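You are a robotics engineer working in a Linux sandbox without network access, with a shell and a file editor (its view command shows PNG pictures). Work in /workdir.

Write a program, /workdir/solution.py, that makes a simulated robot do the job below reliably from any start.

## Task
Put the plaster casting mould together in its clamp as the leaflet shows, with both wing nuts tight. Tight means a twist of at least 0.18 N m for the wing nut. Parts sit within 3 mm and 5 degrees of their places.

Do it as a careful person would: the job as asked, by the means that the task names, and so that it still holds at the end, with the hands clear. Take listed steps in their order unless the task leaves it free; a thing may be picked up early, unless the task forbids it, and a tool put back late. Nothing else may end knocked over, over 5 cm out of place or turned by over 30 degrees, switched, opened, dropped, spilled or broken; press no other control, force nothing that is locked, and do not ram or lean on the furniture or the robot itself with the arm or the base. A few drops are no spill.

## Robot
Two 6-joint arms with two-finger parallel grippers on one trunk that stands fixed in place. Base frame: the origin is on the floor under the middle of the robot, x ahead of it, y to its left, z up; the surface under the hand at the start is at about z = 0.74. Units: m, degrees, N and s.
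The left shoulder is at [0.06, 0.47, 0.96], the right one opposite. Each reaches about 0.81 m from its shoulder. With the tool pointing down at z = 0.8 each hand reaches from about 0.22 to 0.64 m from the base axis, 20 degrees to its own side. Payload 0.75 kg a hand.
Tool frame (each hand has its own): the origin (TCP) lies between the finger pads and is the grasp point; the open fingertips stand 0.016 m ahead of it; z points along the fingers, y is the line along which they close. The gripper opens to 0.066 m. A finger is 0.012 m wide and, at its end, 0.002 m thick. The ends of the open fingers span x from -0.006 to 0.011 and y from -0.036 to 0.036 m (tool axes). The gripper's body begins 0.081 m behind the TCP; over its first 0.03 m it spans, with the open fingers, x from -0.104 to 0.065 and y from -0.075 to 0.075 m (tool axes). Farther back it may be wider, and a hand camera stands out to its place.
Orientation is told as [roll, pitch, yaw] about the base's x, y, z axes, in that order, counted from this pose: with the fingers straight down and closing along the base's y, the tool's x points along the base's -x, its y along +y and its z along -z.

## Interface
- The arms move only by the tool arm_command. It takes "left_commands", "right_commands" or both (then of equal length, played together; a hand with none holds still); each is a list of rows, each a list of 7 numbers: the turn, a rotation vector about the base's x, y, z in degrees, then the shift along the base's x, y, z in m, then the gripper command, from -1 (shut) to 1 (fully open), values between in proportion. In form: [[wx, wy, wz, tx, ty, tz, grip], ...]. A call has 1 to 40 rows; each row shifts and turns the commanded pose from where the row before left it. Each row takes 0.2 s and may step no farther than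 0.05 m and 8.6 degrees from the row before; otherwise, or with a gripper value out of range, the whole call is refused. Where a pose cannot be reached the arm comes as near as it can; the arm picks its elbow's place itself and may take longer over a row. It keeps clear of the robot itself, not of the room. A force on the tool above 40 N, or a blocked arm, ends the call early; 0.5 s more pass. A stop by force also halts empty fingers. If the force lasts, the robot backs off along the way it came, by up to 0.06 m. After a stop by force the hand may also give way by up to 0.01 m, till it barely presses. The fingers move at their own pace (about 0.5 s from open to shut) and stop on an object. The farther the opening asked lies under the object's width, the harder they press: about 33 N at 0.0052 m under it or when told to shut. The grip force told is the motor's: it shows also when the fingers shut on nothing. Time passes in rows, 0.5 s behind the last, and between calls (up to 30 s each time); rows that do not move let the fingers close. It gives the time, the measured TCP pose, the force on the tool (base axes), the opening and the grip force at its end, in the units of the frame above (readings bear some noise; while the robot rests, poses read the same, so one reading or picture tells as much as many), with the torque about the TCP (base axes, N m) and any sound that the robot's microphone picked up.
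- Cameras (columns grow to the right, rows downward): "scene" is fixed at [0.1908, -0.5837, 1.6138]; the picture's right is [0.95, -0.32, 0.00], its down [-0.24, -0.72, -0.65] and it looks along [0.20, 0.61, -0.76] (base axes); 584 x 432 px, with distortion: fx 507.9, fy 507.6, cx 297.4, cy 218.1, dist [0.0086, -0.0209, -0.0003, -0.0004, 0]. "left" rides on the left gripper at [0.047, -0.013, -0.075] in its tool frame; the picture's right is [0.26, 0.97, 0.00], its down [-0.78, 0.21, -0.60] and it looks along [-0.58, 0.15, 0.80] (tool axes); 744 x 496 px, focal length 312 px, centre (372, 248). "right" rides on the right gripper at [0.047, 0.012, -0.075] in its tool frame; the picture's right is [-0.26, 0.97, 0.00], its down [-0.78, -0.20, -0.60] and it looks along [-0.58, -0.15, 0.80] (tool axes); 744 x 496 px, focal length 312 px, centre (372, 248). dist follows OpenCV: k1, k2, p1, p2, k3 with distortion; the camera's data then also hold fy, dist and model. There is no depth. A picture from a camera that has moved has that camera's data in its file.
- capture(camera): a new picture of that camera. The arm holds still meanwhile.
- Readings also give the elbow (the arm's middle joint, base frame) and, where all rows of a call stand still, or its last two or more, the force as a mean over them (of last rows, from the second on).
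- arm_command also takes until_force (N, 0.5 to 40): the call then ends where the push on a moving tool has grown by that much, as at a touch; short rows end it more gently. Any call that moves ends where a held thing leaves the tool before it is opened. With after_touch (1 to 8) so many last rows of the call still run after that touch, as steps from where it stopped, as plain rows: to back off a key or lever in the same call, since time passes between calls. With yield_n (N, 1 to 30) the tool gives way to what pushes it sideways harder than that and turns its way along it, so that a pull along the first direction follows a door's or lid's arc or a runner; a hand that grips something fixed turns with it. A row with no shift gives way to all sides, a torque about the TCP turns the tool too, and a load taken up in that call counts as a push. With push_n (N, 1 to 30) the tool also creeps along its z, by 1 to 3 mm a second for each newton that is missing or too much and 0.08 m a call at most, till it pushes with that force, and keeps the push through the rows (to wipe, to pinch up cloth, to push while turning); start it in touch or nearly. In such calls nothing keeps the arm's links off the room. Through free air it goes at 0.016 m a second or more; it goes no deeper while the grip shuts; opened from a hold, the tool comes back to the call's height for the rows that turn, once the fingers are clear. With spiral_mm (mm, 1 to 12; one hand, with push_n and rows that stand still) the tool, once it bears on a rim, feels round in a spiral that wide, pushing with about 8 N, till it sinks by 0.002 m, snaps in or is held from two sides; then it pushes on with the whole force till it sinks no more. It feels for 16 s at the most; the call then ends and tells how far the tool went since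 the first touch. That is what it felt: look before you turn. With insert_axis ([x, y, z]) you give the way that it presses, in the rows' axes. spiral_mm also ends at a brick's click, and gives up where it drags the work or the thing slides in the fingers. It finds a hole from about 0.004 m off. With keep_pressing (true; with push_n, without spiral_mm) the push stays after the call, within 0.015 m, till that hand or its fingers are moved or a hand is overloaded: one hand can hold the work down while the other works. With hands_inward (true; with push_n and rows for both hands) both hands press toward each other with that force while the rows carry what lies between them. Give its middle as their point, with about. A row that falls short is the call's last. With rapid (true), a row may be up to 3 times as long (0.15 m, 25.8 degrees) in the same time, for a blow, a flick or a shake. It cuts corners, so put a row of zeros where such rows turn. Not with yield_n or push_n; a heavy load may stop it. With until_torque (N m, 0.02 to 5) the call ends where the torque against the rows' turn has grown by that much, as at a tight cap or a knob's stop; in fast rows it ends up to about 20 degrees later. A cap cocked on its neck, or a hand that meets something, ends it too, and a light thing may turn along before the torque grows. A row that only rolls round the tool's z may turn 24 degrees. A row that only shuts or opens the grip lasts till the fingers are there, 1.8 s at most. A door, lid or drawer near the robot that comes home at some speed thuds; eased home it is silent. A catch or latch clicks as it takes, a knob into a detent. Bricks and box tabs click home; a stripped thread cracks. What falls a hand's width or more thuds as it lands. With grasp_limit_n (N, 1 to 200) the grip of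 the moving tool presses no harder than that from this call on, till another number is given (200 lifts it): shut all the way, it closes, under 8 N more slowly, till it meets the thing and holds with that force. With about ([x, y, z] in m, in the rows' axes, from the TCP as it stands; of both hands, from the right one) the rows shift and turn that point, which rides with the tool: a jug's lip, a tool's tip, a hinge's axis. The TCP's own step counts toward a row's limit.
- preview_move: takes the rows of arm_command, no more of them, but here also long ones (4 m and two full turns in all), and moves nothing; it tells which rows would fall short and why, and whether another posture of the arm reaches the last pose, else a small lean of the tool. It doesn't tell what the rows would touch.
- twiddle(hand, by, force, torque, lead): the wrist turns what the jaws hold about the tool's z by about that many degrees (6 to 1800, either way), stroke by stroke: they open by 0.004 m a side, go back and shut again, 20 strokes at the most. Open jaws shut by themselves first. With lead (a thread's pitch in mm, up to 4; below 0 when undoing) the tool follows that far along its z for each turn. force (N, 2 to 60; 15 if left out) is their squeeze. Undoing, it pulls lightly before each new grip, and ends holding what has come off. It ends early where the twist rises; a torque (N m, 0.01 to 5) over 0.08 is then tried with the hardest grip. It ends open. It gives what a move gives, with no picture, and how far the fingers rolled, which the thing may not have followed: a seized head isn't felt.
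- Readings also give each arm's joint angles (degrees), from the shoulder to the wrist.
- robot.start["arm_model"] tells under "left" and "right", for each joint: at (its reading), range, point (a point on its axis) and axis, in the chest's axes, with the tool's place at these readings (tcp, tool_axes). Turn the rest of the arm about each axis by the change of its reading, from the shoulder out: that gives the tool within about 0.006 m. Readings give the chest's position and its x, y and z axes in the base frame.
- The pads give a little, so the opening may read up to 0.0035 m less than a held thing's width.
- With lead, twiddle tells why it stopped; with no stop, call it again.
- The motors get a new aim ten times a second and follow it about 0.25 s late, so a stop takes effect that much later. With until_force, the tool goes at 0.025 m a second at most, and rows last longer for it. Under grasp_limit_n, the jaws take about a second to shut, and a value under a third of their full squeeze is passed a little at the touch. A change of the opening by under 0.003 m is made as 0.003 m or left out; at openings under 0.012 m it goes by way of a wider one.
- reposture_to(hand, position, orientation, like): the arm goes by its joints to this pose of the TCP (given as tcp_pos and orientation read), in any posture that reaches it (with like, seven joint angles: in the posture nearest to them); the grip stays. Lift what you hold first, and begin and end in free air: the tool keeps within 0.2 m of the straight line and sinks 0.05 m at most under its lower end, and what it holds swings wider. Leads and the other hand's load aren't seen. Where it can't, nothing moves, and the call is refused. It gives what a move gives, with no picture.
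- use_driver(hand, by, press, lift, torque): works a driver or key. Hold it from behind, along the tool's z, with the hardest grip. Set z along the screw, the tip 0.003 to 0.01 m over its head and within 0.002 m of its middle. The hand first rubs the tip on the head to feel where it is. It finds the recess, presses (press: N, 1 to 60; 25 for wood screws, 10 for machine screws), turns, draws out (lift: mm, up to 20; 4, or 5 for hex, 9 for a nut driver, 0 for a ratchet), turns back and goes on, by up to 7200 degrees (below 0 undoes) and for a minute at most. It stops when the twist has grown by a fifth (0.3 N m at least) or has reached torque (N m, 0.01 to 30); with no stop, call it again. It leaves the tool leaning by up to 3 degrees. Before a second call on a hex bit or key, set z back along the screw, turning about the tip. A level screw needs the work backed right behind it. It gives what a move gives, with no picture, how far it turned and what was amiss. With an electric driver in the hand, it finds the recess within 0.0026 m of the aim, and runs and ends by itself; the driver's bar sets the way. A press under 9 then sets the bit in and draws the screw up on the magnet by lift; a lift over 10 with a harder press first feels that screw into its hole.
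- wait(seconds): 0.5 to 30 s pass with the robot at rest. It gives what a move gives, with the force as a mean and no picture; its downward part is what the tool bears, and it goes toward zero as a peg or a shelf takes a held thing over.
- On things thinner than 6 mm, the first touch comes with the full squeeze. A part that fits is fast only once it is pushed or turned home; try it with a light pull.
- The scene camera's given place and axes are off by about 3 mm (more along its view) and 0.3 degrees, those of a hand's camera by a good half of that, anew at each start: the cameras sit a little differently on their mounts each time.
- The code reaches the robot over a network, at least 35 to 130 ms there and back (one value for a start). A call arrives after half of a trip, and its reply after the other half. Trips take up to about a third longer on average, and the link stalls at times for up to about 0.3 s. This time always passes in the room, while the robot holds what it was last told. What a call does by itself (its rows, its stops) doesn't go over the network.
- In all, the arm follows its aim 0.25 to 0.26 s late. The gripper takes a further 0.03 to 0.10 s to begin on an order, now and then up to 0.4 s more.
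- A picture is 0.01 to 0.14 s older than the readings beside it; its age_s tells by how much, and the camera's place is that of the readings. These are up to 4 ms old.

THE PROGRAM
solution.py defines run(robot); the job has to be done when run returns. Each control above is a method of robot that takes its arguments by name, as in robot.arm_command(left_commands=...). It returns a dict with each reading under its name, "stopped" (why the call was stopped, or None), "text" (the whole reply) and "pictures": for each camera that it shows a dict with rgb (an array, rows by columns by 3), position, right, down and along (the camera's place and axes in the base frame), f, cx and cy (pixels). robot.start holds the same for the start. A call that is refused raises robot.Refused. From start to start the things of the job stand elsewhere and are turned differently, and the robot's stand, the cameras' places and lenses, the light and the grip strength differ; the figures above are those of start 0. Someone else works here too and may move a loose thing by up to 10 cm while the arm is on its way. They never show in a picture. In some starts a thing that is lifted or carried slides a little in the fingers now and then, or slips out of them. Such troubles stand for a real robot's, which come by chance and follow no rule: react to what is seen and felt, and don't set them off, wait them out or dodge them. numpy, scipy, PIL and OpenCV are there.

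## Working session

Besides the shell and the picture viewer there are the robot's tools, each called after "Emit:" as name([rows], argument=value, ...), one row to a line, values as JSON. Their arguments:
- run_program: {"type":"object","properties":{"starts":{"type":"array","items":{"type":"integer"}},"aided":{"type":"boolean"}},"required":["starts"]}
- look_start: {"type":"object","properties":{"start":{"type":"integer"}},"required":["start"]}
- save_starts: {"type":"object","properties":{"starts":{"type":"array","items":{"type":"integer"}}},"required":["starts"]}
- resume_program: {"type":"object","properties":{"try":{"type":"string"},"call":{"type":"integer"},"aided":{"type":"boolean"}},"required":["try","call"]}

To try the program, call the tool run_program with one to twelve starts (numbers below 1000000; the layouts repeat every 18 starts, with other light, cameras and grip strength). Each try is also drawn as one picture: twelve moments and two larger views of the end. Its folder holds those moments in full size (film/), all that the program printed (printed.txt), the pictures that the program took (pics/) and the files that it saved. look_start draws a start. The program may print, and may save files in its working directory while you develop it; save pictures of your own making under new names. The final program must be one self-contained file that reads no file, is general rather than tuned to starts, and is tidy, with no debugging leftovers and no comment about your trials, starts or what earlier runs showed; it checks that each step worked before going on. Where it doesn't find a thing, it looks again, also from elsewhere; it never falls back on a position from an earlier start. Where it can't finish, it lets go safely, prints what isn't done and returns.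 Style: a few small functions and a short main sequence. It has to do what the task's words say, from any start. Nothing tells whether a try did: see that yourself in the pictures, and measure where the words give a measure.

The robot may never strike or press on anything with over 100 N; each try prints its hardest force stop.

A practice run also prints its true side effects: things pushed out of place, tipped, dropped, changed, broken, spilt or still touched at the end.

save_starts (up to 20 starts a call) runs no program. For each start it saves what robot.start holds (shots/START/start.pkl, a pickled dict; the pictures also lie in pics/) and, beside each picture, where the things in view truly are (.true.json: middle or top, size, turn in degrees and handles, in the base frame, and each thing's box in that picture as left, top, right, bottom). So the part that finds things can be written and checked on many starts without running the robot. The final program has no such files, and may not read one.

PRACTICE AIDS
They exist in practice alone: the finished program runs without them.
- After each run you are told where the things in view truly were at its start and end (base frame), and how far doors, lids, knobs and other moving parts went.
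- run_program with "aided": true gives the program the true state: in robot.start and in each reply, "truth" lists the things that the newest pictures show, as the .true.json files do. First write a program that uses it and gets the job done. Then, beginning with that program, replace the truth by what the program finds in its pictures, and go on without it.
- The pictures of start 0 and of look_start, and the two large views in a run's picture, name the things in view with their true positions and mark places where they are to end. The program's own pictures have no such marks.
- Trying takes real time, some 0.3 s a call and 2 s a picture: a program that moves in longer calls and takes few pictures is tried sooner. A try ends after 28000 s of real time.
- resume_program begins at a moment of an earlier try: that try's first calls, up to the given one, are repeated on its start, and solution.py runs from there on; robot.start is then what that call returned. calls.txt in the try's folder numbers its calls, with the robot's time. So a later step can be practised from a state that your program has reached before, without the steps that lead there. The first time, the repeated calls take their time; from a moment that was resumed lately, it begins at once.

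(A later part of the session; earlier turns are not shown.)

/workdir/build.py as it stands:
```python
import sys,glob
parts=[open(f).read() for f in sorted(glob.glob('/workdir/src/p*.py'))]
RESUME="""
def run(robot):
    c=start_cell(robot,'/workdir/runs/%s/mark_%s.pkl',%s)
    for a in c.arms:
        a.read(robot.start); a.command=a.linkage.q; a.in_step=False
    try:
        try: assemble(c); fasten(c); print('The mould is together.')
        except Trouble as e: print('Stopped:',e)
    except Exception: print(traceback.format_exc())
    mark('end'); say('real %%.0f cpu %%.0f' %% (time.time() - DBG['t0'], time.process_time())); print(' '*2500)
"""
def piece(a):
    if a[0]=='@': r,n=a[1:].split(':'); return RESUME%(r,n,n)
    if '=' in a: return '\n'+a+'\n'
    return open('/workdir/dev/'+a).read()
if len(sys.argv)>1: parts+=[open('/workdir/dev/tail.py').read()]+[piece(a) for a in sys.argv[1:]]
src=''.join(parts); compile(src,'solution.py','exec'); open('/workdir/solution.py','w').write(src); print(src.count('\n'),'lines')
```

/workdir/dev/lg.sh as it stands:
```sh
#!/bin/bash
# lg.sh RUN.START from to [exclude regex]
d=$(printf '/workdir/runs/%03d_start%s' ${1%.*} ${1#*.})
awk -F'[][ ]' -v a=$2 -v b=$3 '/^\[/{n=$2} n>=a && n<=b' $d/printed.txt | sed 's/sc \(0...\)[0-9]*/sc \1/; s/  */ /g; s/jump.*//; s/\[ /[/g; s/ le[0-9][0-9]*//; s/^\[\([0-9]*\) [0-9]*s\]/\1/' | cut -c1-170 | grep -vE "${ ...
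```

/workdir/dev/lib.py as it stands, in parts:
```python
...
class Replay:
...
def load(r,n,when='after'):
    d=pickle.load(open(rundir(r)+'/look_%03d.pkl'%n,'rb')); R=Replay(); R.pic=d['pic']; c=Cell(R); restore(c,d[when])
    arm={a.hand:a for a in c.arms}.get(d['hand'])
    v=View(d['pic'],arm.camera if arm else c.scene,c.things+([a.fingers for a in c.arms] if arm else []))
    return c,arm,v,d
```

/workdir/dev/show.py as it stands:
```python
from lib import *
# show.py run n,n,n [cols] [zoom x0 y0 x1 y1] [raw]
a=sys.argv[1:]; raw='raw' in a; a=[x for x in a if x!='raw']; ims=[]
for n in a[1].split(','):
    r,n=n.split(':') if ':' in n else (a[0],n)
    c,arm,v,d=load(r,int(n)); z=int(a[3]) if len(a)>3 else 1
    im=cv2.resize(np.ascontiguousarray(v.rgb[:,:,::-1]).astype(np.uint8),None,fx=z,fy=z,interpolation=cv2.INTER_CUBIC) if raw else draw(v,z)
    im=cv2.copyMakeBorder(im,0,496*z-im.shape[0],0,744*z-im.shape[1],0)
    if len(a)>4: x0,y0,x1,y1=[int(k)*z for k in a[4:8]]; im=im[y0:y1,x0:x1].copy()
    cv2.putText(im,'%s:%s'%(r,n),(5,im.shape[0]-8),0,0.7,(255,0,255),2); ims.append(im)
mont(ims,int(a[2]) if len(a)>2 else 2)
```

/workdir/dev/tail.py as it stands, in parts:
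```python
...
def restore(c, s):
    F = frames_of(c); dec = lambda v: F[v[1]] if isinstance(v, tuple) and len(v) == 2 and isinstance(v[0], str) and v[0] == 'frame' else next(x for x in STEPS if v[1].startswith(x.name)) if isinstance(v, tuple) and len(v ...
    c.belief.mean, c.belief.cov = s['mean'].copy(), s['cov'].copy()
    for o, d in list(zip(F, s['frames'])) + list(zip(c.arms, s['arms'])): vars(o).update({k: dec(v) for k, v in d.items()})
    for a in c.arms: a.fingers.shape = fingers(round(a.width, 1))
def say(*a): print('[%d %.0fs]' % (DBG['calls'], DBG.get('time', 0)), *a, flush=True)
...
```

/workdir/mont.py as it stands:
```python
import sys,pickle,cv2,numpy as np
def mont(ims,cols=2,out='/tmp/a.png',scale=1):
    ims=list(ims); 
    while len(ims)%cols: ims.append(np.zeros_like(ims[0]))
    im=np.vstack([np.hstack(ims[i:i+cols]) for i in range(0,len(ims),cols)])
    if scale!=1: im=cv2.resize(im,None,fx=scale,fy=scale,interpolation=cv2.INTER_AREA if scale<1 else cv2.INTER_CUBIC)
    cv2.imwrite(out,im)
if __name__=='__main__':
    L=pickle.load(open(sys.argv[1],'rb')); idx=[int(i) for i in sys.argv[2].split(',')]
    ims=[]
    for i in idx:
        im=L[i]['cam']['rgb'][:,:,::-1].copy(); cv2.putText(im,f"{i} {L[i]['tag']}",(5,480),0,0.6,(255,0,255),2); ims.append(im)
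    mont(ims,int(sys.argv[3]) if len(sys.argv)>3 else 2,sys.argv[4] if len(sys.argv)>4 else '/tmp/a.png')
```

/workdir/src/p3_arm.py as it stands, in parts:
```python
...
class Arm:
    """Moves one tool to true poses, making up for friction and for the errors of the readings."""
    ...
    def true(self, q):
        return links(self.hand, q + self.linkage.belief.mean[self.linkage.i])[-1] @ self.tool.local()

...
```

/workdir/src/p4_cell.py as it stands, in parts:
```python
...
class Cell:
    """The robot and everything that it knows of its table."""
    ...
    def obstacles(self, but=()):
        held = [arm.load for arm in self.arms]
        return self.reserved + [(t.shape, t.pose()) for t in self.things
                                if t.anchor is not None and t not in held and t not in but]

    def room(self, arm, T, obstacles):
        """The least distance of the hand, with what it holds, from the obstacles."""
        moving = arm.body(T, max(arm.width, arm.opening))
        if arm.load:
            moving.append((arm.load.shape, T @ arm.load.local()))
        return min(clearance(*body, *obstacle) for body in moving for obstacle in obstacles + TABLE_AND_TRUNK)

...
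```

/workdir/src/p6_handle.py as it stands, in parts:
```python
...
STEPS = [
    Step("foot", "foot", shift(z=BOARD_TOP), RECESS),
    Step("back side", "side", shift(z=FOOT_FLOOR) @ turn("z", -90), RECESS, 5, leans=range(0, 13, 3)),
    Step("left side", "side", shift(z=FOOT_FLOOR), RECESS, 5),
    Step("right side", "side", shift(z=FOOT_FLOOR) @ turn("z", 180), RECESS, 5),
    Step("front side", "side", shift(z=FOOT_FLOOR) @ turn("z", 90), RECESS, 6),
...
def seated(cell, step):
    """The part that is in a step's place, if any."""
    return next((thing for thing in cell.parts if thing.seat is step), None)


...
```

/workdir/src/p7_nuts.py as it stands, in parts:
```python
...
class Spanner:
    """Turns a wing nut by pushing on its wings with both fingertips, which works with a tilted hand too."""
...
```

Emit:
run_program(starts=[82,83,84,85,86,87,88,89], aided=true)

```text
start 82: the program ran to its end; ended at 941 s after 485 calls; force stops 0; side effects: none; picture: runs/056_start82/film.png
truly, at the start (base frame, m): mould foot middle [0.395, 0.313, 0.754], turned 6.0 degrees; mould side middle [0.518, -0.118, 0.775], turned 153.0 degrees; mould side middle [0.319, -0.031, 0.775], turned -29.0 degrees; mould side middle [0.625, 0.01, 0.775], turned 161.0 degrees; mould side middle [0.547, -0.284, 0.775], turned 32.0 degrees; pouring collar middle [0.409, 0.492, 0.751], turned 150.0 degrees; clamp bar middle [0.619, 0.442, 0.746], turned 97.0 degrees; wing nut middle [0.473, -0.221, 0.75], turned 94.0 degrees; wing nut middle [0.59, 0.094, 0.75], turned 59.0 degrees
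truly, at the end (base frame, m): mould foot middle [0.485, 0.1, 0.772], turned 0.0 degrees; mould side middle [0.455, 0.1, 0.807], turned -89.0 degrees; mould side middle [0.485, 0.131, 0.807], turned -180.0 degrees; mould side middle [0.515, 0.101, 0.807], turned 90.0 degrees; mould side middle [0.485, 0.069, 0.807], turned 0.0 degrees; pouring collar middle [0.484, 0.1, 0.847], turned 0.0 degrees; clamp bar middle [0.485, 0.1, 0.864], turned 90.0 degrees; wing nut middle [0.485, 0.015, 0.888], turned 134.0 degrees; wing nut middle [0.485, 0.185, 0.881], turned 27.0 degrees

start 83: the program ran to its end; ended at 1114 s after 659 calls; force stops 0; side effects: none; picture: runs/056_start83/film.png
truly, at the start (base frame, m): mould foot middle [0.326, 0.183, 0.754], turned -106.0 degrees; mould side middle [0.631, 0.004, 0.775], turned -96.0 degrees; mould side middle [0.583, -0.142, 0.775], turned -143.0 degrees; mould side middle [0.445, -0.204, 0.775], turned -74.0 degrees; mould side middle [0.594, -0.379, 0.775], turned 8.0 degrees; pouring collar middle [0.439, 0.437, 0.751], turned -12.0 degrees; clamp bar middle [0.608, 0.222, 0.746], turned -82.0 degrees; wing nut middle [0.467, -0.328, 0.75], turned 1.0 degrees; wing nut middle [0.38, -0.196, 0.75], turned 70.0 degrees
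truly, at the end (base frame, m): mould foot middle [0.486, 0.001, 0.772], turned -180.0 degrees; mould side middle [0.487, 0.031, 0.807], turned -180.0 degrees; mould side middle [0.456, 0.001, 0.807], turned -90.0 degrees; mould side middle [0.517, 0.001, 0.807], turned 90.0 degrees; mould side middle [0.486, -0.029, 0.807], turned 0.0 degrees; pouring collar middle [0.486, 0.0, 0.847], turned 180.0 degrees; clamp bar middle [0.485, -0.001, 0.864], turned -90.0 degrees; wing nut middle [0.485, 0.085, 0.88], turned 51.0 degrees; wing nut middle [0.485, -0.085, 0.88], turned 25.0 degrees

start 84: the program ran to its end; ended at 1282 s after 844 calls; force stops 0; side effects: none; picture: runs/056_start84/film.png
truly, at the start (base frame, m): mould foot middle [0.393, 0.135, 0.754], turned -93.0 degrees; mould side middle [0.402, -0.267, 0.775], turned -141.0 degrees; mould side middle [0.329, -0.181, 0.775], turned 179.0 degrees; mould side middle [0.509, -0.277, 0.775], turned -68.0 degrees; mould side middle [0.72, -0.341, 0.775], turned -98.0 degrees; pouring collar middle [0.35, 0.292, 0.751], turned 39.0 degrees; clamp bar middle [0.613, 0.225, 0.746], turned -77.0 degrees; wing nut middle [0.444, -0.403, 0.75], turned 63.0 degrees; wing nut middle [0.42, 0.024, 0.75], turned -5.0 degrees
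truly, at the end (base frame, m): mould foot middle [0.536, -0.049, 0.772], turned 180.0 degrees; mould side middle [0.506, -0.05, 0.807], turned -90.0 degrees; mould side middle [0.536, -0.08, 0.807], turned 0.0 degrees; mould side middle [0.536, -0.02, 0.807], turned 180.0 degrees; pouring collar middle [0.537, -0.051, 0.847], turned 180.0 degrees; clamp bar middle [0.535, -0.049, 0.864], turned -90.0 degrees; wing nut middle [0.535, 0.035, 0.88], turned 132.0 degrees; wing nut middle [0.535, -0.135, 0.88], turned -125.0 degrees

start 85: the program ran to its end; ended at 1150 s after 661 calls; force stops 0; side effects: none; picture: runs/056_start85/film.png
truly, at the start (base frame, m): mould foot middle [0.465, 0.308, 0.754], turned 86.0 degrees; mould side middle [0.612, -0.021, 0.775], turned -155.0 degrees; mould side middle [0.333, -0.088, 0.775], turned 129.0 degrees; mould side middle [0.473, -0.051, 0.775], turned -49.0 degrees; mould side middle [0.515, -0.15, 0.775], turned -174.0 degrees; pouring collar middle [0.567, 0.566, 0.751], turned 99.0 degrees; clamp bar middle [0.725, 0.395, 0.746], turned -12.0 degrees; wing nut middle [0.26, -0.132, 0.75], turned -111.0 degrees; wing nut middle [0.625, -0.249, 0.75], turned 164.0 degrees
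truly, at the end (base frame, m): mould foot middle [0.485, 0.099, 0.772], turned 90.0 degrees; mould side middle [0.455, 0.099, 0.807], turned -90.0 degrees; mould side middle [0.516, 0.099, 0.807], turned 90.0 degrees; mould side middle [0.486, 0.129, 0.807], turned 180.0 degrees; mould side middle [0.486, 0.069, 0.807], turned 0.0 degrees; pouring collar middle [0.486, 0.098, 0.847], turned 0.0 degrees; clamp bar middle [0.485, 0.099, 0.864], turned -90.0 degrees; wing nut middle [0.485, 0.015, 0.88], turned 69.0 degrees; wing nut middle [0.485, 0.185, 0.88], turned -139.0 degrees

start 86: the program ran to its end; ended at 1232 s after 758 calls; force stops 0; side effects: none; picture: runs/056_start86/film.png
truly, at the start (base frame, m): mould foot middle [0.412, 0.392, 0.754], turned -135.0 degrees; mould side middle [0.496, -0.165, 0.775], turned 57.0 degrees; mould side middle [0.43, -0.301, 0.775], turned -48.0 degrees; mould side middle [0.515, -0.053, 0.775], turned -159.0 degrees; mould side middle [0.655, 0.121, 0.775], turned -115.0 degrees; pouring collar middle [0.43, 0.602, 0.751], turned -14.0 degrees; clamp bar middle [0.654, 0.438, 0.746], turned 151.0 degrees; wing nut middle [0.354, 0.063, 0.75], turned -32.0 degrees; wing nut middle [0.303, 0.22, 0.75], turned -64.0 degrees
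truly, at the end (base frame, m): mould foot middle [0.485, 0.151, 0.772], turned 180.0 degrees; mould side middle [0.515, 0.151, 0.807], turned 90.0 degrees; mould side middle [0.485, 0.181, 0.807], turned 180.0 degrees; mould side middle [0.485, 0.12, 0.807], turned 0.0 degrees; mould side middle [0.456, 0.15, 0.807], turned -90.0 degrees; pouring collar middle [0.485, 0.15, 0.847], turned 180.0 degrees; clamp bar middle [0.486, 0.151, 0.864], turned 90.0 degrees; wing nut middle [0.485, 0.235, 0.88], turned 99.0 degrees; wing nut middle [0.485, 0.065, 0.88], turned 1.0 degrees

start 87: the program ran to its end; ended at 1316 s after 804 calls; force stops 0; side effects: none; picture: runs/056_start87/film.png
truly, at the start (base frame, m): mould foot middle [0.329, 0.135, 0.754], turned -117.0 degrees; mould side middle [0.383, -0.308, 0.775], turned -115.0 degrees; mould side middle [0.492, -0.408, 0.775], turned -9.0 degrees; mould side middle [0.643, 0.017, 0.775], turned -74.0 degrees; mould side middle [0.487, -0.266, 0.775], turned 84.0 degrees; pouring collar middle [0.619, 0.528, 0.751], turned 133.0 degrees; clamp bar middle [0.612, 0.296, 0.746], turned -95.0 degrees; wing nut middle [0.516, -0.153, 0.75], turned 37.0 degrees; wing nut middle [0.308, -0.185, 0.75], turned 40.0 degrees
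truly, at the end (base frame, m): mould foot middle [0.536, 0.049, 0.772], turned -180.0 degrees; mould side middle [0.506, 0.049, 0.807], turned -90.0 degrees; mould side middle [0.536, 0.08, 0.807], turned 179.0 degrees; mould side middle [0.536, 0.019, 0.807], turned 0.0 degrees; pouring collar middle [0.537, 0.048, 0.847], turned 179.0 degrees; clamp bar middle [0.536, 0.05, 0.864], turned 90.0 degrees; wing nut middle [0.535, -0.035, 0.88], turned 175.0 degrees; wing nut middle [0.535, 0.135, 0.88], turned 141.0 degrees

start 88: the program ran to its end; ended at 1110 s after 669 calls; force stops 0; side effects: none; picture: runs/056_start88/film.png
truly, at the start (base frame, m): mould foot middle [0.343, 0.307, 0.754], turned 65.0 degrees; mould side middle [0.304, -0.208, 0.775], turned 132.0 degrees; mould side middle [0.311, 0.04, 0.775], turned 118.0 degrees; mould side middle [0.727, -0.149, 0.775], turned -172.0 degrees; mould side middle [0.477, -0.181, 0.775], turned 112.0 degrees; pouring collar middle [0.381, 0.533, 0.751], turned 33.0 degrees; clamp bar middle [0.559, 0.402, 0.746], turned 118.0 degrees; wing nut middle [0.469, -0.021, 0.75], turned -30.0 degrees; wing nut middle [0.609, -0.045, 0.75], turned -173.0 degrees
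truly, at the end (base frame, m): mould foot middle [0.484, 0.15, 0.772], turned 90.0 degrees; mould side middle [0.454, 0.15, 0.807], turned -90.0 degrees; mould side middle [0.485, 0.181, 0.807], turned -180.0 degrees; mould side middle [0.485, 0.12, 0.807], turned 0.0 degrees; mould side middle [0.515, 0.15, 0.807], turned 90.0 degrees; pouring collar middle [0.486, 0.15, 0.847], turned -90.0 degrees; clamp bar middle [0.486, 0.149, 0.864], turned 90.0 degrees; wing nut middle [0.485, 0.235, 0.88], turned 63.0 degrees; wing nut middle [0.485, 0.065, 0.88], turned 118.0 degrees

start 89: the program ran to its end; ended at 1172 s after 735 calls; force stops 0; side effects: none; picture: runs/056_start89/film.png
truly, at the start (base frame, m): mould foot middle [0.351, 0.178, 0.754], turned -90.0 degrees; mould side middle [0.366, -0.011, 0.775], turned 88.0 degrees; mould side middle [0.398, -0.245, 0.775], turned -180.0 degrees; mould side middle [0.657, -0.306, 0.775], turned -50.0 degrees; mould side middle [0.57, -0.222, 0.775], turned 104.0 degrees; pouring collar middle [0.421, 0.401, 0.751], turned -77.0 degrees; clamp bar middle [0.649, 0.328, 0.746], turned 102.0 degrees; wing nut middle [0.486, -0.156, 0.75], turned 117.0 degrees; wing nut middle [0.312, -0.142, 0.75], turned 11.0 degrees
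truly, at the end (base frame, m): mould foot middle [0.536, 0.05, 0.772], turned -180.0 degrees; mould side middle [0.566, 0.05, 0.807], turned 90.0 degrees; mould side middle [0.536, 0.019, 0.807], turned 0.0 degrees; mould side middle [0.536, 0.08, 0.807], turned 180.0 degrees; mould side middle [0.506, 0.05, 0.807], turned -90.0 degrees; pouring collar middle [0.537, 0.049, 0.847], turned 0.0 degrees; clamp bar middle [0.536, 0.049, 0.864], turned 90.0 degrees; wing nut middle [0.535, -0.035, 0.88], turned 24.0 degrees; wing nut middle [0.535, 0.135, 0.88], turned 83.0 degrees
```

```bash
cd /workdir/dev; python ev.py 56
```

```text
== 056_start82 survey 24 | 34#13 side l t-45/w16 * () | 57#19 nut l t-20/s10/w38 * () | 77#25 foot l t0/w42 (4,0) | 108#38 side l t-15/w16 (0) | 137#49 side l t0/w16 (1) | 165#60 side r t-10/w16 * 
  !! Trying again, since the side has slipped out of the hand.
  | 179#64 side r t5/w16 * () | 199#70 side l t-25/w16 (1) | 230#81 side r t15/w16 * () | 253#87 side l t10/w16 (3,0) | 283#100 collar l t5/w24 (2,0) | 315#113 bar l t-10/w50 (26,16,-0) | 350#128 nut l t5/w38 (2,-0) | 380#141 nut r t-25/w38 (6,-0) | 405 l-nut l t4 g7.61: 7.1 6.6 5.9 5.2 4.5 3.9 3.4 2.9 2.4 1.6 
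  !! Stopped: the arm was stopped on its way. Not done: tightening.
  real 1191 cpu 256
== 056_start83 survey 18 | 30#10 side l t50/s20/l-10/w16 * () | 51#16 foot l t-20/w42 (1) | 82#27 side r t30/l5/w16 (2,1) 
  !! Trying again, since the fingers did not get a good hold of the side.
  | 129#44 side l t-15/w16 (3,1) | 162#57 side r t-15/w16 (4,1) | 193#70 side r t-15/w16 (4,-0) | 226#83 collar l t-15/w24 (8,1) | 259#96 bar l t-30/w50 (23,9,0) | 295#111 nut r t5/w38 * () | 316#117 nut l t-10/w38 (4,1) | 346#130 nut r t-10/w38 (6,-0) | 373 l-nut l t4 g8.23: 7.5 6.9 6.3 5.7 5.1 4.6 4.2 3.8 3.2 2.5 1.2 | 454 r-nut r t4 g7.84: 7.3 6.6 5.8 4.9 4.1 3.4 2.8 2.3 1.8 1.7 1.4 | 526 r-nut r t4 g1.51: 0.3 -0.4 -0.0 -0.0 | 609 l-nut l t4 g1.22: 0.1 | 636 r-nut r t4 g-0.18: -0.2 | 648 l-nut l t4 g0.47: 0.6 
  !! The mould is together and both wing nuts are tight.
  real 1378 cpu 267
== 056_start84 survey 18 | 28#10 foot r t-35/w42 (3,4,4,15,5,2) | 76#31 side r t-15/w16 (2,1) | 107#44 side r t-40/w16 (0) | 136#55 side r t-15/w16 (2,0) | 168#68 side r t-20/l-15/w16 * () | 190#74 side r t-30/w16 (0) | 219#85 collar l t35/w24 (7,1) | 252#98 bar l t-10/w50 * 
  !! Trying again, since the bar has slipped out of the hand.
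  | 270#103 bar r t-30/w50 (26,12,2) | 304#118 nut r t5/w38 * () | 324#124 nut l t-25/w38 (7,0) | 357#137 nut r t-15/w18 (3,0) | 380 l-nut l t16 g8.15: 7.1 6.6 6.2 5.6 5.1 4.4 3.8 3.2 2.7 2.0 1.3 | 473 r-nut r t4 g7.62: 7.5 6.7 5.8 5.2 4.5 3.7 3.1 2.6 2.1 1.4 | 550 r-nut r t4 g1.68: 0.8 -0.0 -0.7 -0.4 | 653 l-nut l t16 g1.10: 0.6 0.2 0.3 0.4 0.4 -0.0 0.1 0.2 | 818 r-nut r t4 g-0.39: 0.9 | 832 l-nut l t16 g0.23: 0.5 
  !! The mould is together and both wing nuts are tight.
  real 1627 cpu 276
== 056_start85 survey 22 | 34#12 foot l t0/w42 (2,-0) | 65#25 side l t-15/w16 (1) | 92#36 side r t5/w16 * () | 115#42 side l t5/w16 (4,0) | 144#55 side r t0/w16 * () | 167#61 side l t-10/w16 (0) | 193#72 side r t-35/w16 * () | 216#78 side l t5/w16 (6,1) | 245#91 collar l t5/w24 (4,0) | 278#104 bar l t-25/w50 (26,17,0) | 315#119 nut r t-10/w38 * () | 338#125 nut l t5/w38 (2,-0) | 367#138 nut r t-25/w38 (6,0) | 390 l-nut l t4 g8.05: 7.3 6.8 6.2 5.7 5.0 4.5 4.1 3.6 3.0 2.4 1.0 | 470 r-nut l t13 g8.04: 7.4 6.6 5.8 5.3 4.6 4.1 3.6 3.3 2.8 2.3 1.7 0.8 | 554 r-nut l t10 g1.07: 0.4 -0.5 | 599 l-nut l t4 g1.45: 0.3 0.0 | 638 r-nut l t13 g-0.03: -0.2 | 650 l-nut l t4 g0.23: -0.0 
  !! The mould is together and both wing nuts are tight.
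  real 1418 cpu 287
== 056_start86 survey 18 | 27#10 foot l t5/w42 (4,0) | 59#23 side r t5/w16 * () | 81#29 side l t-10/w16 (1) | 108#40 side r t5/w16 * () | 132#46 side l t5/w16 (0) | 161#57 side r t-15/w16 * () | 187#63 side l t-5/w16 (6,0) 
  !! Trying again, since the fingers did not get a good hold of the side.
  | 229#79 side l t-40/s10/w16 * () | 251#85 side l t0/w16 (3,0) | 283#98 collar l t5/w24 (8,0) | 323#112 bar l t-10/w50 (23,12,0) | 355#127 nut l t5/w38 (6,-1) | 384#140 nut l t-15/w38 (10,0) | 409 l-nut l t4 g7.84: 7.3 6.8 6.1 5.4 4.6 4.0 3.5 3.0 2.4 1.7 1.3 | 488 r-nut l t4 g7.55: 6.9 6.3 5.4 4.9 4.2 3.6 3.2 2.8 2.3 0.8 | 566 r-nut l t4 g1.10: 0.1 -0.6 -1.2 -0.9 | 665 l-nut l t4 g1.23: 0.4 0.1 -0.2 | 721 r-nut l t4 g-0.78: -0.5 -0.5 | 747 l-nut l t4 g0.18: -0.0 
  !! The mould is together and both wing nuts are tight.
  real 1492 cpu 274
== 056_start87 survey 18 | 29#10 side l t45/s10/l-5/w16 * () | 51#16 foot l t-20/w42 (12,4,21,12,7,0) | 101#37 side r t-5/w16 * () | 123#43 side l t30/l-5/w16 (0) | 152#54 side l t-15/w16 (4,1) | 183#67 side r t35/l-5/w16 
  !! Trying again, since the side has turned too far in the hand.
  * () | 207#73 side l t-35/w16 (6,0) | 238#86 side r t5/w16 * () | 260#92 side l t-15/w16 (2,0) | 295#105 collar l t-15/w24 (10,0) | 327#118 bar l t-30/w50 
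  !! Trying again, since the bar has slipped out of the hand.
  | 341#122 bar l t30/w50 (26,9,-0) 
  !! Trying again, since the nut is not where it was.
  | 388#142 nut l t-25/w38 (7,1) | 417#155 nut r t30/w38 (11,0) | 443 l-nut l t4 g7.82: 7.1 6.5 5.8 5.1 4.5 3.9 3.5 3.0 2.4 1.5 | 517 r-nut r t19 g7.82: 7.0 6.7 6.1 5.5 4.9 4.2 3.5 2.9 2.4 1.8 1.4 | 601 r-nut r t19 g1.55: 1.1 0.6 0.0 -0.2 0.0 | 714 l-nut l t4 g0.99: 0.1 -0.1 | 761 r-nut r t19 g-0.28: -0.4 | 792 l-nut l t4 g0.13: 0.0 
  !! The mould is together and both wing nuts are tight.
  real 1628 cpu 290
== 056_start88 survey 18 | 27#10 foot l t5/w42 (6,0) | 61#23 side l t5/w16 (1) | 88#34 side r t5/w16 * () | 111#40 side l t5/w16 (0) | 140#51 side r t5/w16 * () | 166#57 side l t-5/w16 (0) | 194#68 side r t-55/w16 * () | 216#74 side l t0/w16 (4,0) | 244#87 collar l t5/w24 (6,0) | 275#100 bar l t5/w50 (24,10,0) | 311#115 nut r t-20/w38 * () | 333#121 nut l t5/w38 (6,-1) | 364#134 nut r t-35/w18 (7,0) | 388 l-nut l t4 g7.88: 7.2 6.6 5.9 5.2 4.4 3.8 3.3 2.8 2.1 1.9 0.6 | 474 r-nut l t4 g7.55: 7.0 6.4 5.6 5.0 4.4 3.8 3.3 2.9 2.4 1.8 0.7 | 546 r-nut l t4 g0.97: 0.8 -0.5 -0.9 | 607 l-nut l t4 g1.29: -0.0 | 640 r-nut l t4 g-0.57: -0.7 | 655 l-nut l t4 g0.44: 0.2 
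  !! The mould is together and both wing nuts are tight.
  real 1318 cpu 245
== 056_start89 survey 18 | 29#10 foot l t-20/w42 (6,0) | 61#23 side r t35/l-5/w16 
  !! Trying again, since the side has turned too far in the hand.
  * () | 84#29 side l t-35/w16 (6,0) | 118#42 side l t30/l-5/w16 (0) | 149#53 side r t5/w16 * () | 171#59 side l t-15/w16 (4,1) | 200#72 side r t-20/w16 * () | 222#78 side l t-15/w16 (1) | 249#89 collar l t15/w24 (4,0) | 285#102 bar l t-30/w50 (29,17,-0) | 321#117 nut l t-25/w38 (7,1) | 352#130 nut r t-25/w38 (9,2) | 375 l-nut l t4 g8.02: 7.2 6.6 6.0 5.3 4.7 4.2 3.7 3.2 2.7 2.0 1.7 1.2 | 463 r-nut r t19 g7.83: 6.9 6.2 5.5 4.7 4.1 3.4 2.8 2.1 1.4 | 529 r-nut r t19 g1.75: 1.2 0.6 -0.0 -0.0 -0.4 -0.4 -0.4 -0.7 | 683 l-nut l t4 g1.19: 0.1 | 709 r-nut r t19 g0.03: -0.0 | 725 l-nut l t4 g0.53: 0.3 
  !! The mould is together and both wing nuts are tight.
  real 1432 cpu 240
```

```bash
cd /workdir/dev; ./lg.sh 56.82 470 490; tail -14 ../runs/056_start82/calls.txt | cut -c1-400
```

```text
470 settle 3 calls miss [1. 0.5 -1. ] max 1.2 q [34. 33. 73. 0. 71. 51.]
472 roll 165 T 0.12 w 22.4 lag [-0. -2.1 0.6 0.2 -0.6 -0.4]
474 look 161 left cl76 fo30 co97 ba36 nu84 
474 REL met -17 gap 2.40 yaw 117 [(124, 90.0, 0), (148, 134.0, 0), (142, -153.0, 0)]
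478 settle 3 calls miss [-0.5 -0.8 0.7] max 1.0 q [34. 33. 73. -0. 71. 61.]
480 roll 165 T 0.10 w 22.0 lag [0. -2. 0. 0.1 -0. -0. ]
482 look 162 left cl83 fo29 co100 ba35 nu84 
482 REL met -26 gap 1.60 yaw 117 [(124, 90.0, 0), (148, 134.0, 0), (141, 27.0, 0)]
Stopped: the arm was stopped on its way. Not done: tightening.
485 real 1191 cpu 256
 
472 914.5 s arm_command
473 915.8 s arm_command
474 915.9 s capture
475 919.2 s arm_command
476 920.6 s arm_command
477 921.4 s arm_command
478 922.2 s arm_command
479 923.5 s arm_command
480 926.6 s arm_command
481 927.8 s arm_command
482 927.9 s capture
483 934.8 s arm_command
484 935.7 s reposture_to
485 941.0 s arm_command
```

View /workdir/runs/056_start82/film.png

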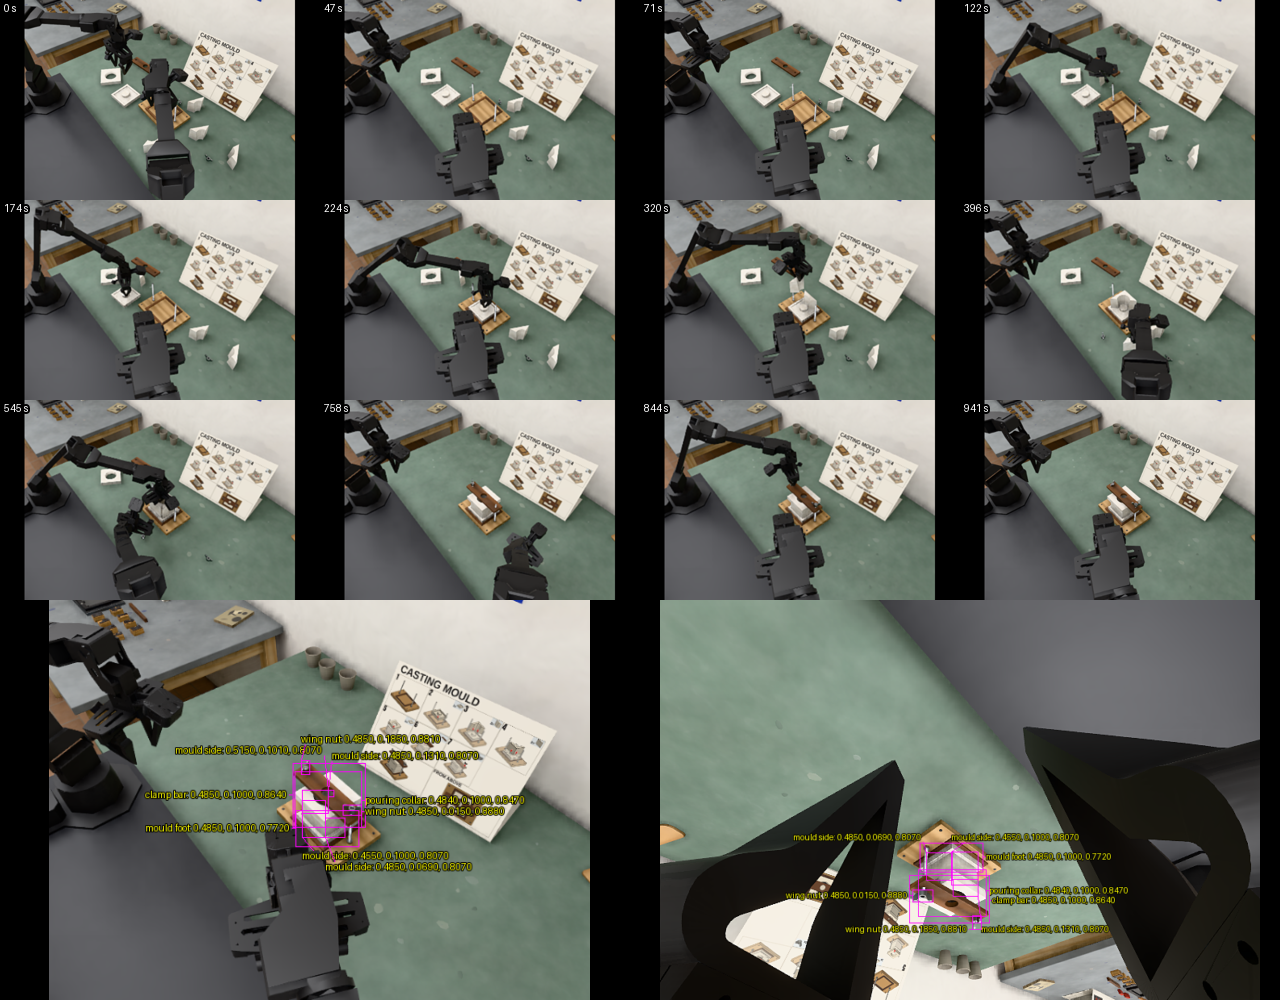

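```bash
cd /workdir; ls runs/056_start82/mark*; cat >> dev/tail.py <<'E'
_send0 = Arm.send
def send_dbg(self, rows, **o):
    cmd = self.command.copy(); ok = _send0(self, rows, **o)
    if not ok and not self.reply['stopped'] and 'push_n' not in o: say('TEXT astray', cmd, self.linkage.q, np.array(self.reply[self.hand + '_joint angles']), len(rows))
    return ok
Arm.send = send_dbg
E
cat > dev/e27.py <<'E'
def fasten(c):
    s=Spanner(c,seated(c,STEPS[-1])); say('ok')
E
python build.py e27.py @056_start82:482
```

```text
runs/056_start82/mark_126.pkl
runs/056_start82/mark_155.pkl
runs/056_start82/mark_189.pkl
runs/056_start82/mark_215.pkl
runs/056_start82/mark_24.pkl
runs/056_start82/mark_241.pkl
runs/056_start82/mark_274.pkl
runs/056_start82/mark_302.pkl
runs/056_start82/mark_339.pkl
runs/056_start82/mark_370.pkl
runs/056_start82/mark_401.pkl
runs/056_start82/mark_46.pkl
runs/056_start82/mark_482.pkl
runs/056_start82/mark_485.pkl
runs/056_start82/mark_69.pkl
runs/056_start82/mark_97.pkl
1914 lines
```

Emit:
resume_program(try="056_start82", call=482, aided=true)

```text
start 82: the program ran to its end; ended at 936 s after 4 calls; force stops 0; side effects: none; picture: runs/057_start82/film.png
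truly, at the start (base frame, m): mould foot middle [0.395, 0.313, 0.754], turned 6.0 degrees; mould side middle [0.518, -0.118, 0.775], turned 153.0 degrees; mould side middle [0.319, -0.031, 0.775], turned -29.0 degrees; mould side middle [0.625, 0.01, 0.775], turned 161.0 degrees; mould side middle [0.547, -0.284, 0.775], turned 32.0 degrees; pouring collar middle [0.409, 0.492, 0.751], turned 150.0 degrees; clamp bar middle [0.619, 0.442, 0.746], turned 97.0 degrees; wing nut middle [0.473, -0.221, 0.75], turned 94.0 degrees; wing nut middle [0.59, 0.094, 0.75], turned 59.0 degrees
truly, at the end (base frame, m): mould foot middle [0.485, 0.1, 0.772], turned 0.0 degrees; mould side middle [0.455, 0.1, 0.807], turned -89.0 degrees; mould side middle [0.485, 0.131, 0.807], turned -180.0 degrees; mould side middle [0.515, 0.101, 0.807], turned 90.0 degrees; mould side middle [0.485, 0.069, 0.807], turned 0.0 degrees; pouring collar middle [0.484, 0.1, 0.847], turned 0.0 degrees; clamp bar middle [0.485, 0.1, 0.864], turned 90.0 degrees; wing nut middle [0.485, 0.015, 0.888], turned 134.0 degrees; wing nut middle [0.485, 0.185, 0.881], turned 27.0 degrees; leaflet middle [0.823, 0.027, 0.873], turned -81.0 degrees
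```

```bash
cd /workdir; cat runs/057_start82/printed.txt | cut -c1-300 | head -20; cat runs/057_start82/calls.txt | tail
```

```text
[486 936s] look 1 left le82 co100 ba81 nu84 jump [ 1.2 -1.5  0.1  0.  -0.1 -0.1] 0.7s
[486 936s] SPANNER right wing nut left tilt 13 gap 7.76
[486 936s] ok
The mould is together.
[486 936s] MARK end
[486 936s] real 749 cpu 2
                                                                                                                                                                                                                                                                                                            
477 921.4 s arm_command
478 922.2 s arm_command
479 923.5 s arm_command
480 926.6 s arm_command
481 927.8 s arm_command
482 927.9 s capture
483 928.8 s reposture_to
484 935.0 s arm_command
485 936.0 s arm_command
486 936.2 s capture
```

```bash
cd /workdir; cat > dev/e27.py <<'E'
def assemble(c):
    s=pickle.load(open('/workdir/runs/056_start82/mark_482.pkl','rb'))
    for a,d in zip(c.arms,s['arms']): a.command,a.in_step,a.heading=d['command'],d['in_step'],d['heading']; say(a.command,a.linkage.q,a.in_step)
def fasten(c):
    s=Spanner(c,seated(c,STEPS[-1])); say('ok')
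E
python build.py e27.py @056_start82:482
```

```text
1917 lines
```

Emit:
resume_program(try="056_start82", call=482, aided=true)

```text
start 82: the program ran to its end; ended at 935 s after 3 calls; force stops 0; side effects: none; picture: runs/058_start82/film.png
truly, at the start (base frame, m): mould foot middle [0.395, 0.313, 0.754], turned 6.0 degrees; mould side middle [0.518, -0.118, 0.775], turned 153.0 degrees; mould side middle [0.319, -0.031, 0.775], turned -29.0 degrees; mould side middle [0.625, 0.01, 0.775], turned 161.0 degrees; mould side middle [0.547, -0.284, 0.775], turned 32.0 degrees; pouring collar middle [0.409, 0.492, 0.751], turned 150.0 degrees; clamp bar middle [0.619, 0.442, 0.746], turned 97.0 degrees; wing nut middle [0.473, -0.221, 0.75], turned 94.0 degrees; wing nut middle [0.59, 0.094, 0.75], turned 59.0 degrees
truly, at the end (base frame, m): mould foot middle [0.485, 0.1, 0.772], turned 0.0 degrees; mould side middle [0.455, 0.1, 0.807], turned -89.0 degrees; mould side middle [0.485, 0.131, 0.807], turned -180.0 degrees; mould side middle [0.515, 0.101, 0.807], turned 90.0 degrees; mould side middle [0.485, 0.069, 0.807], turned 0.0 degrees; pouring collar middle [0.484, 0.1, 0.847], turned 0.0 degrees; clamp bar middle [0.485, 0.1, 0.864], turned 90.0 degrees; wing nut middle [0.485, 0.015, 0.888], turned 134.0 degrees; wing nut middle [0.485, 0.185, 0.881], turned 27.0 degrees; leaflet middle [0.823, 0.027, 0.873], turned -81.0 degrees
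```

```bash
cd /workdir; cat runs/058_start82/printed.txt | cut -c1-300 | head -20; cat runs/058_start82/calls.txt | tail -5
```

```text
[482 0s] [  33.6   30.1   70.6   -0.3   74.6 -157.8] [  33.7   31.9   71.4   -0.4   74.3 -158.6] True
[482 0s] [ 65.2 -22.8 105.9  -0.2  94.5   0.2] [ 65.6 -22.5 106.   -0.2  95.1   0.8] True
[485 935s] look 1 left cl7 le82 co0 ba65 nu77 jump [ 2.3 -7.9  2.1  1.   0.1  0.2] 0.6s
[485 935s] SPANNER right wing nut left tilt 13 gap 8.19
[485 935s] ok
The mould is together.
[485 935s] MARK end
[485 935s] real 6 cpu 2
                                                                                                                                                                                                                                                                                                            
481 927.8 s arm_command
482 927.9 s capture
483 934.1 s arm_command
484 935.1 s arm_command
485 935.2 s capture
```

```bash
cd /workdir/dev; python show.py 58.82 58.82:1,57.82:1,56.82:162,56.82:161 2; python - <<'E'
from lib import *
for r in ('57.82','58.82'):
    c,arm,v,d=load(r,1,'before'); print(arm.command,arm.linkage.q,c.belief.mean[arm.linkage.i]); c,arm,v,d=load(r,1); print(arm.command,arm.linkage.q,c.belief.mean[arm.linkage.i])
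s=pickle.load(open('/workdir/runs/056_start82/mark_482.pkl','rb')); c=Cell(Replay()); restore(c,s)
class R:
    Refused=KeyError
    def arm_command(s,**k): print(len(k['left_commands'])); print(np.array(k['left_commands'])*[1,1,1,1000,1000,1000,1]); raise SystemExit
for a in c.arms: a.robot=R()
f=Arm.follow
def ff(s,path,pace): print(np.array(path)); print([round(c.room(s,s.true(q),c.obstacles()),1) for q in path]); return f(s,path,pace)
Arm.follow=ff
Spanner(c,seated(c,STEPS[-1]))
E
```

```text
[47.  54.  27.9 -0.4 85.1 -0.3] [46.8 55.  27.9 -0.4 85.4 -0.7] [-0.  -0.2  0.6  0.5 -1.7  0.8]
[47.  54.  27.9 -0.4 85.1 -0.3] [46.7 54.7 28.6 -0.3 85.  -0.7] [-0.1 -0.2  0.6  0.5 -1.7  0.9]
[47.1 48.5 36.5 -0.4 80.5 -0.2] [46.7 53.1 32.5 -0.5 83.7 -0.6] [-0.  -0.2  0.6  0.5 -1.7  0.8]
[47.1 48.5 36.5 -0.4 80.5 -0.2] [46.7 52.8 33.3 -0.4 83.5 -0.6] [-0.1  0.1  0.7  0.5 -1.5  0.8]
[[  33.6   31.4   68.7   -0.3   77.7 -158.7]
 [  33.6   30.8   66.3   -0.3   80.8 -158.7]
 [  34.2   31.7   64.5   -0.3   81.1 -151.8]
 [  34.7   32.7   62.7   -0.3   81.5 -145. ]
 [  35.3   33.7   61.    -0.3   81.8 -138.1]
 [  35.9   34.7   59.2   -0.3   82.2 -131.3]
 [  36.4   35.7   57.5   -0.3   82.6 -124.4]
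 [  37.    36.7   55.7   -0.3   82.9 -117.5]
 [  37.6   37.7   53.9   -0.3   83.3 -110.7]
 [  38.2   38.7   52.2   -0.3   83.6 -103.8]
 [  38.7   39.7   50.4   -0.3   84.   -97. ]
 [  39.3   40.7   48.7   -0.3   84.3  -90.1]
 [  39.9   41.7   46.9   -0.4   84.7  -83.2]
 [  40.4   42.7   45.2   -0.4   85.   -76.4]
 [  41.    43.6   43.4   -0.4   85.4  -69.5]
 [  41.6   44.6   41.6   -0.4   85.7  -62.7]
 [  42.1   45.6   39.9   -0.4   86.1  -55.8]
 [  42.7   46.6   38.1   -0.4   86.5  -49. ]
 [  43.3   47.6   36.4   -0.4   86.8  -42.1]
 [  43.9   48.6   34.6   -0.4   87.2  -35.2]
 [  44.4   49.6   32.8   -0.4   87.5  -28.4]
 [  45.    50.6   31.1   -0.4   87.9  -21.5]
 [  45.6   51.6   29.3   -0.4   88.2  -14.7]
 [  46.1   52.6   27.6   -0.4   88.6   -7.8]
 [  46.7   53.6   25.8   -0.4   88.9   -1. ]]
[np.float64(21.2), np.float64(30.0), np.float64(30.0), np.float64(30.0), np.float64(30.0), np.float64(30.0), np.float64(30.0), np.float64(30.0), np.float64(30.0), np.float64(30.0), np.float64(30.0), np.float64(30.0), np.float64(30.0), np.float64(30.0), np.float64(30.0), np.float64(30.0), np.float64(30.0), np.float64(30.0), np.float64(30.0), np.float64(30.0), np.float64(30.0), np.float64(30.0), np.float64(30.0), np.float64(30.0), np.float64(30.0)]
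25
[[  0.   -0.    0.   -0.7   0.5  18.2   0.6]
 [  0.   -0.    0.   -0.7   0.5  18.2   0.6]
 [ -0.    0.9   5.9   0.  -10.5 -10.1   0.6]
 [ -0.7  -0.1   6.3   1.7  -7.5   0.5   0.6]
 [ -0.7  -0.1   6.3   1.5  -7.5   0.5   0.6]
 [ -0.7  -0.    6.3   1.3  -7.5   0.4   0.6]
 [ -0.8   0.    6.3   1.1  -7.4   0.4   0.6]
 [ -0.8   0.1   6.3   0.9  -7.4   0.3   0.6]
 [ -0.9   0.1   6.2   0.7  -7.4   0.3   0.6]
 [ -0.9   0.1   6.2   0.5  -7.4   0.2   0.6]
 [ -0.9   0.2   6.2   0.3  -7.3   0.2   0.6]
 [ -1.    0.2   6.2   0.1  -7.3   0.1   0.6]
 [ -1.    0.3   6.2  -0.1  -7.2   0.1   0.6]
 [ -1.    0.3   6.2  -0.3  -7.2   0.    0.6]
 [ -1.1   0.3   6.2  -0.5  -7.1  -0.    0.6]
 [ -1.1   0.4   6.2  -0.7  -7.1  -0.1   0.6]
 [ -1.2   0.4   6.2  -0.9  -7.   -0.1   0.6]
 [ -1.2   0.5   6.2  -1.1  -6.9  -0.2   0.6]
 [ -1.2   0.5   6.2  -1.3  -6.9  -0.2   0.6]
 [ -1.2   0.6   6.2  -1.5  -6.8  -0.3   0.6]
 [ -1.3   0.6   6.2  -1.6  -6.7  -0.3   0.6]
 [ -1.3   0.6   6.2  -1.8  -6.6  -0.3   0.6]
 [ -1.3   0.7   6.1  -2.   -6.5  -0.4   0.6]
 [ -1.4   0.7   6.1  -2.2  -6.4  -0.4   0.6]
 [ -1.4   0.8   6.1  -2.4  -6.3  -0.5   0.6]]
```

View /tmp/a.png

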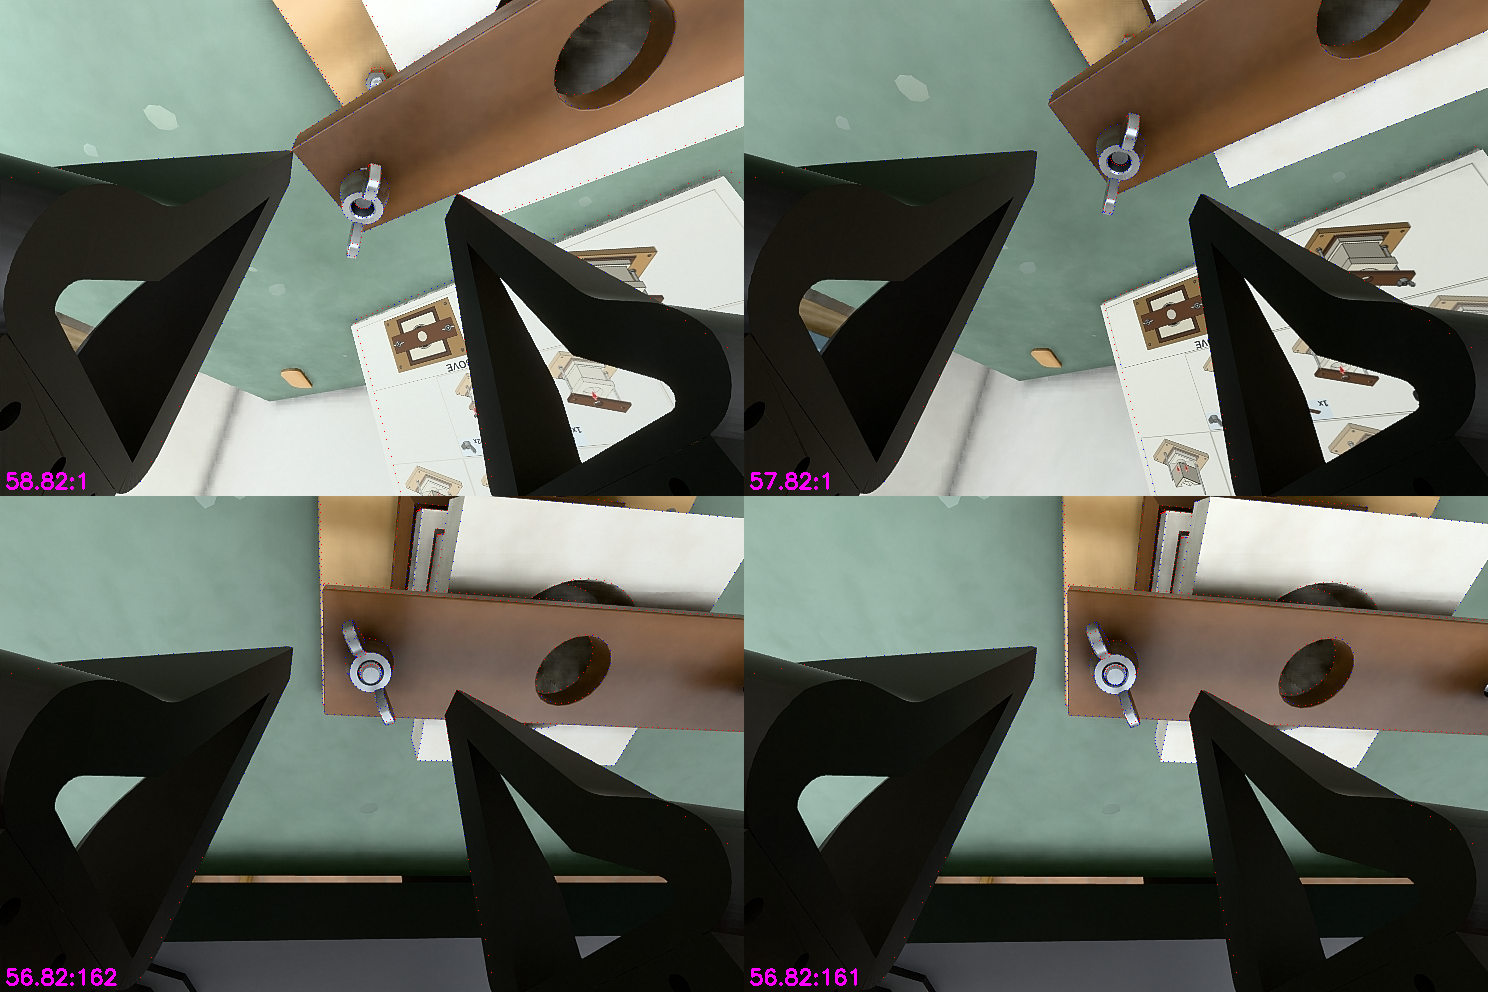

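```bash
cd /workdir/dev; ./lg.sh 56.82 400 482 | grep -E "roll|STOP|SPAN" | cut -c1-100; ./lg.sh 56.83 370 530 | grep -E "roll|STOP|SPAN" | cut -c1-100; grep -n reposture ../runs/056_start82/calls.txt | tr '\n' ' '
```

```text
405 SPANNER left wing nut left tilt 4 gap 7.61
410 roll 164 T 0.08 w 21.9 lag [0.1 -1.3 0.6 0.2 -0.2 -0.5]
419 roll 165 T 0.12 w 22.0 lag [-0. -1.2 0.4 0.3 -0.6 -0.5]
426 roll 165 T 0.10 w 20.3 lag [0.3 -1.3 0.6 0.2 -0.4 -0.4]
433 roll 165 T 0.10 w 20.5 lag [0.3 -1.2 0.5 0.2 -0.2 -0.1]
440 roll 165 T 0.06 w 21.1 lag [-0.1 -2.2 0.7 0.1 -0.8 -0.3]
447 roll 164 T 0.11 w 22.2 lag [0.3 -1.2 0.6 0.2 -0.7 -0.6]
454 roll 165 T 0.08 w 23.2 lag [0.3 -1.2 0.3 0.1 -0.3 0.1]
464 roll 165 T 0.11 w 22.2 lag [-0.1 -2.3 0.5 0.1 -0.5 -0.2]
472 roll 165 T 0.12 w 22.4 lag [-0. -2.1 0.6 0.2 -0.6 -0.4]
480 roll 165 T 0.10 w 22.0 lag [0. -2. 0. 0.1 -0. -0. ]
373 SPANNER left wing nut left tilt 4 gap 8.23
379 roll 164 T 0.09 w 21.7 lag [0.4 -0.2 -1.7 0.1 0.4 -0.8]
387 roll 164 T 0.12 w 21.7 lag [-0.1 -1.6 -1.5 0.2 0.3 -1.2]
395 roll 164 T 0.12 w 22.0 lag [0.2 -1.4 -1.5 0.4 0.5 -1.1]
401 roll 164 T 0.14 w 22.0 lag [-0.1 -0.3 -1.4 0. 0.8 -1. ]
407 roll 165 T 0.08 w 23.1 lag [-0.3 -0.6 -0.9 0.1 0.6 -0.4]
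415 roll 164 T 0.09 w 22.0 lag [-0.3 -1.5 -1.4 0.1 0.2 -0.9]
421 roll 164 T 0.08 w 22.0 lag [-0.2 -0.2 -1.4 0. 0.9 -0.7]
427 roll 164 T 0.08 w 22.0 lag [-0.2 -0.3 -1.3 0.2 0.6 -1.2]
433 roll 164 T 0.11 w 22.4 lag [-0.1 -0.4 -1. 0. 0.5 -0.7]
441 roll 164 T 0.13 w 22.4 lag [-0.2 -1.5 -1.4 0.1 0.1 -0.9]
448 roll 164 T 0.10 w 22.4 lag [-0.3 -0.6 -1.3 0.2 0.1 -1.1]
454 SPANNER right wing nut right tilt 4 gap 7.84
458 roll 164 T 0.10 w 21.7 lag [-0.3 -0.5 -1.2 -0. 0.5 0.6]
464 roll 164 T 0.10 w 21.7 lag [-0.4 -1.7 -0.7 -0. 0.2 0.8]
470 roll 165 T 0.08 w 22.0 lag [-0.4 -1.7 -1.4 -0.1 0.7 0.4]
477 roll 164 T 0.10 w 22.0 lag [-0.5 -0.7 -0.6 -0.2 -0.1 0.7]
484 roll 165 T 0.09 w 19.6 lag [-0.3 -1.6 -0.5 -0. 0.1 0.4]
490 roll 164 T 0.09 w 21.7 lag [-0.3 -1.7 -0.9 0.4 0.3 0.5]
496 roll 164 T 0.12 w 21.7 lag [-0.6 -1.6 -0.8 -0.2 0.6 0.7]
503 roll 164 T 0.14 w 22.0 lag [-0.1 -1.7 -1. 0.3 0.4 0.8]
510 roll 164 T 0.09 w 22.0 lag [-0.4 -0.4 -1.2 -0. 0.3 0.6]
516 roll 80 T 0.08 w 22.0 lag [-0.3 -1.5 -1.1 0.1 0.7 0. ]
522 roll -26 T 0.08 w 22.0 lag [-0.2 -1.9 -0.8 -0. 0.6 0.9]
526 SPANNER right wing nut right tilt 4 gap 1.51
1:1 0.8 s reposture_to 3:3 5.5 s reposture_to 167:167 368.8 s reposture_to 484:484 935.7 s reposture_to 
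```

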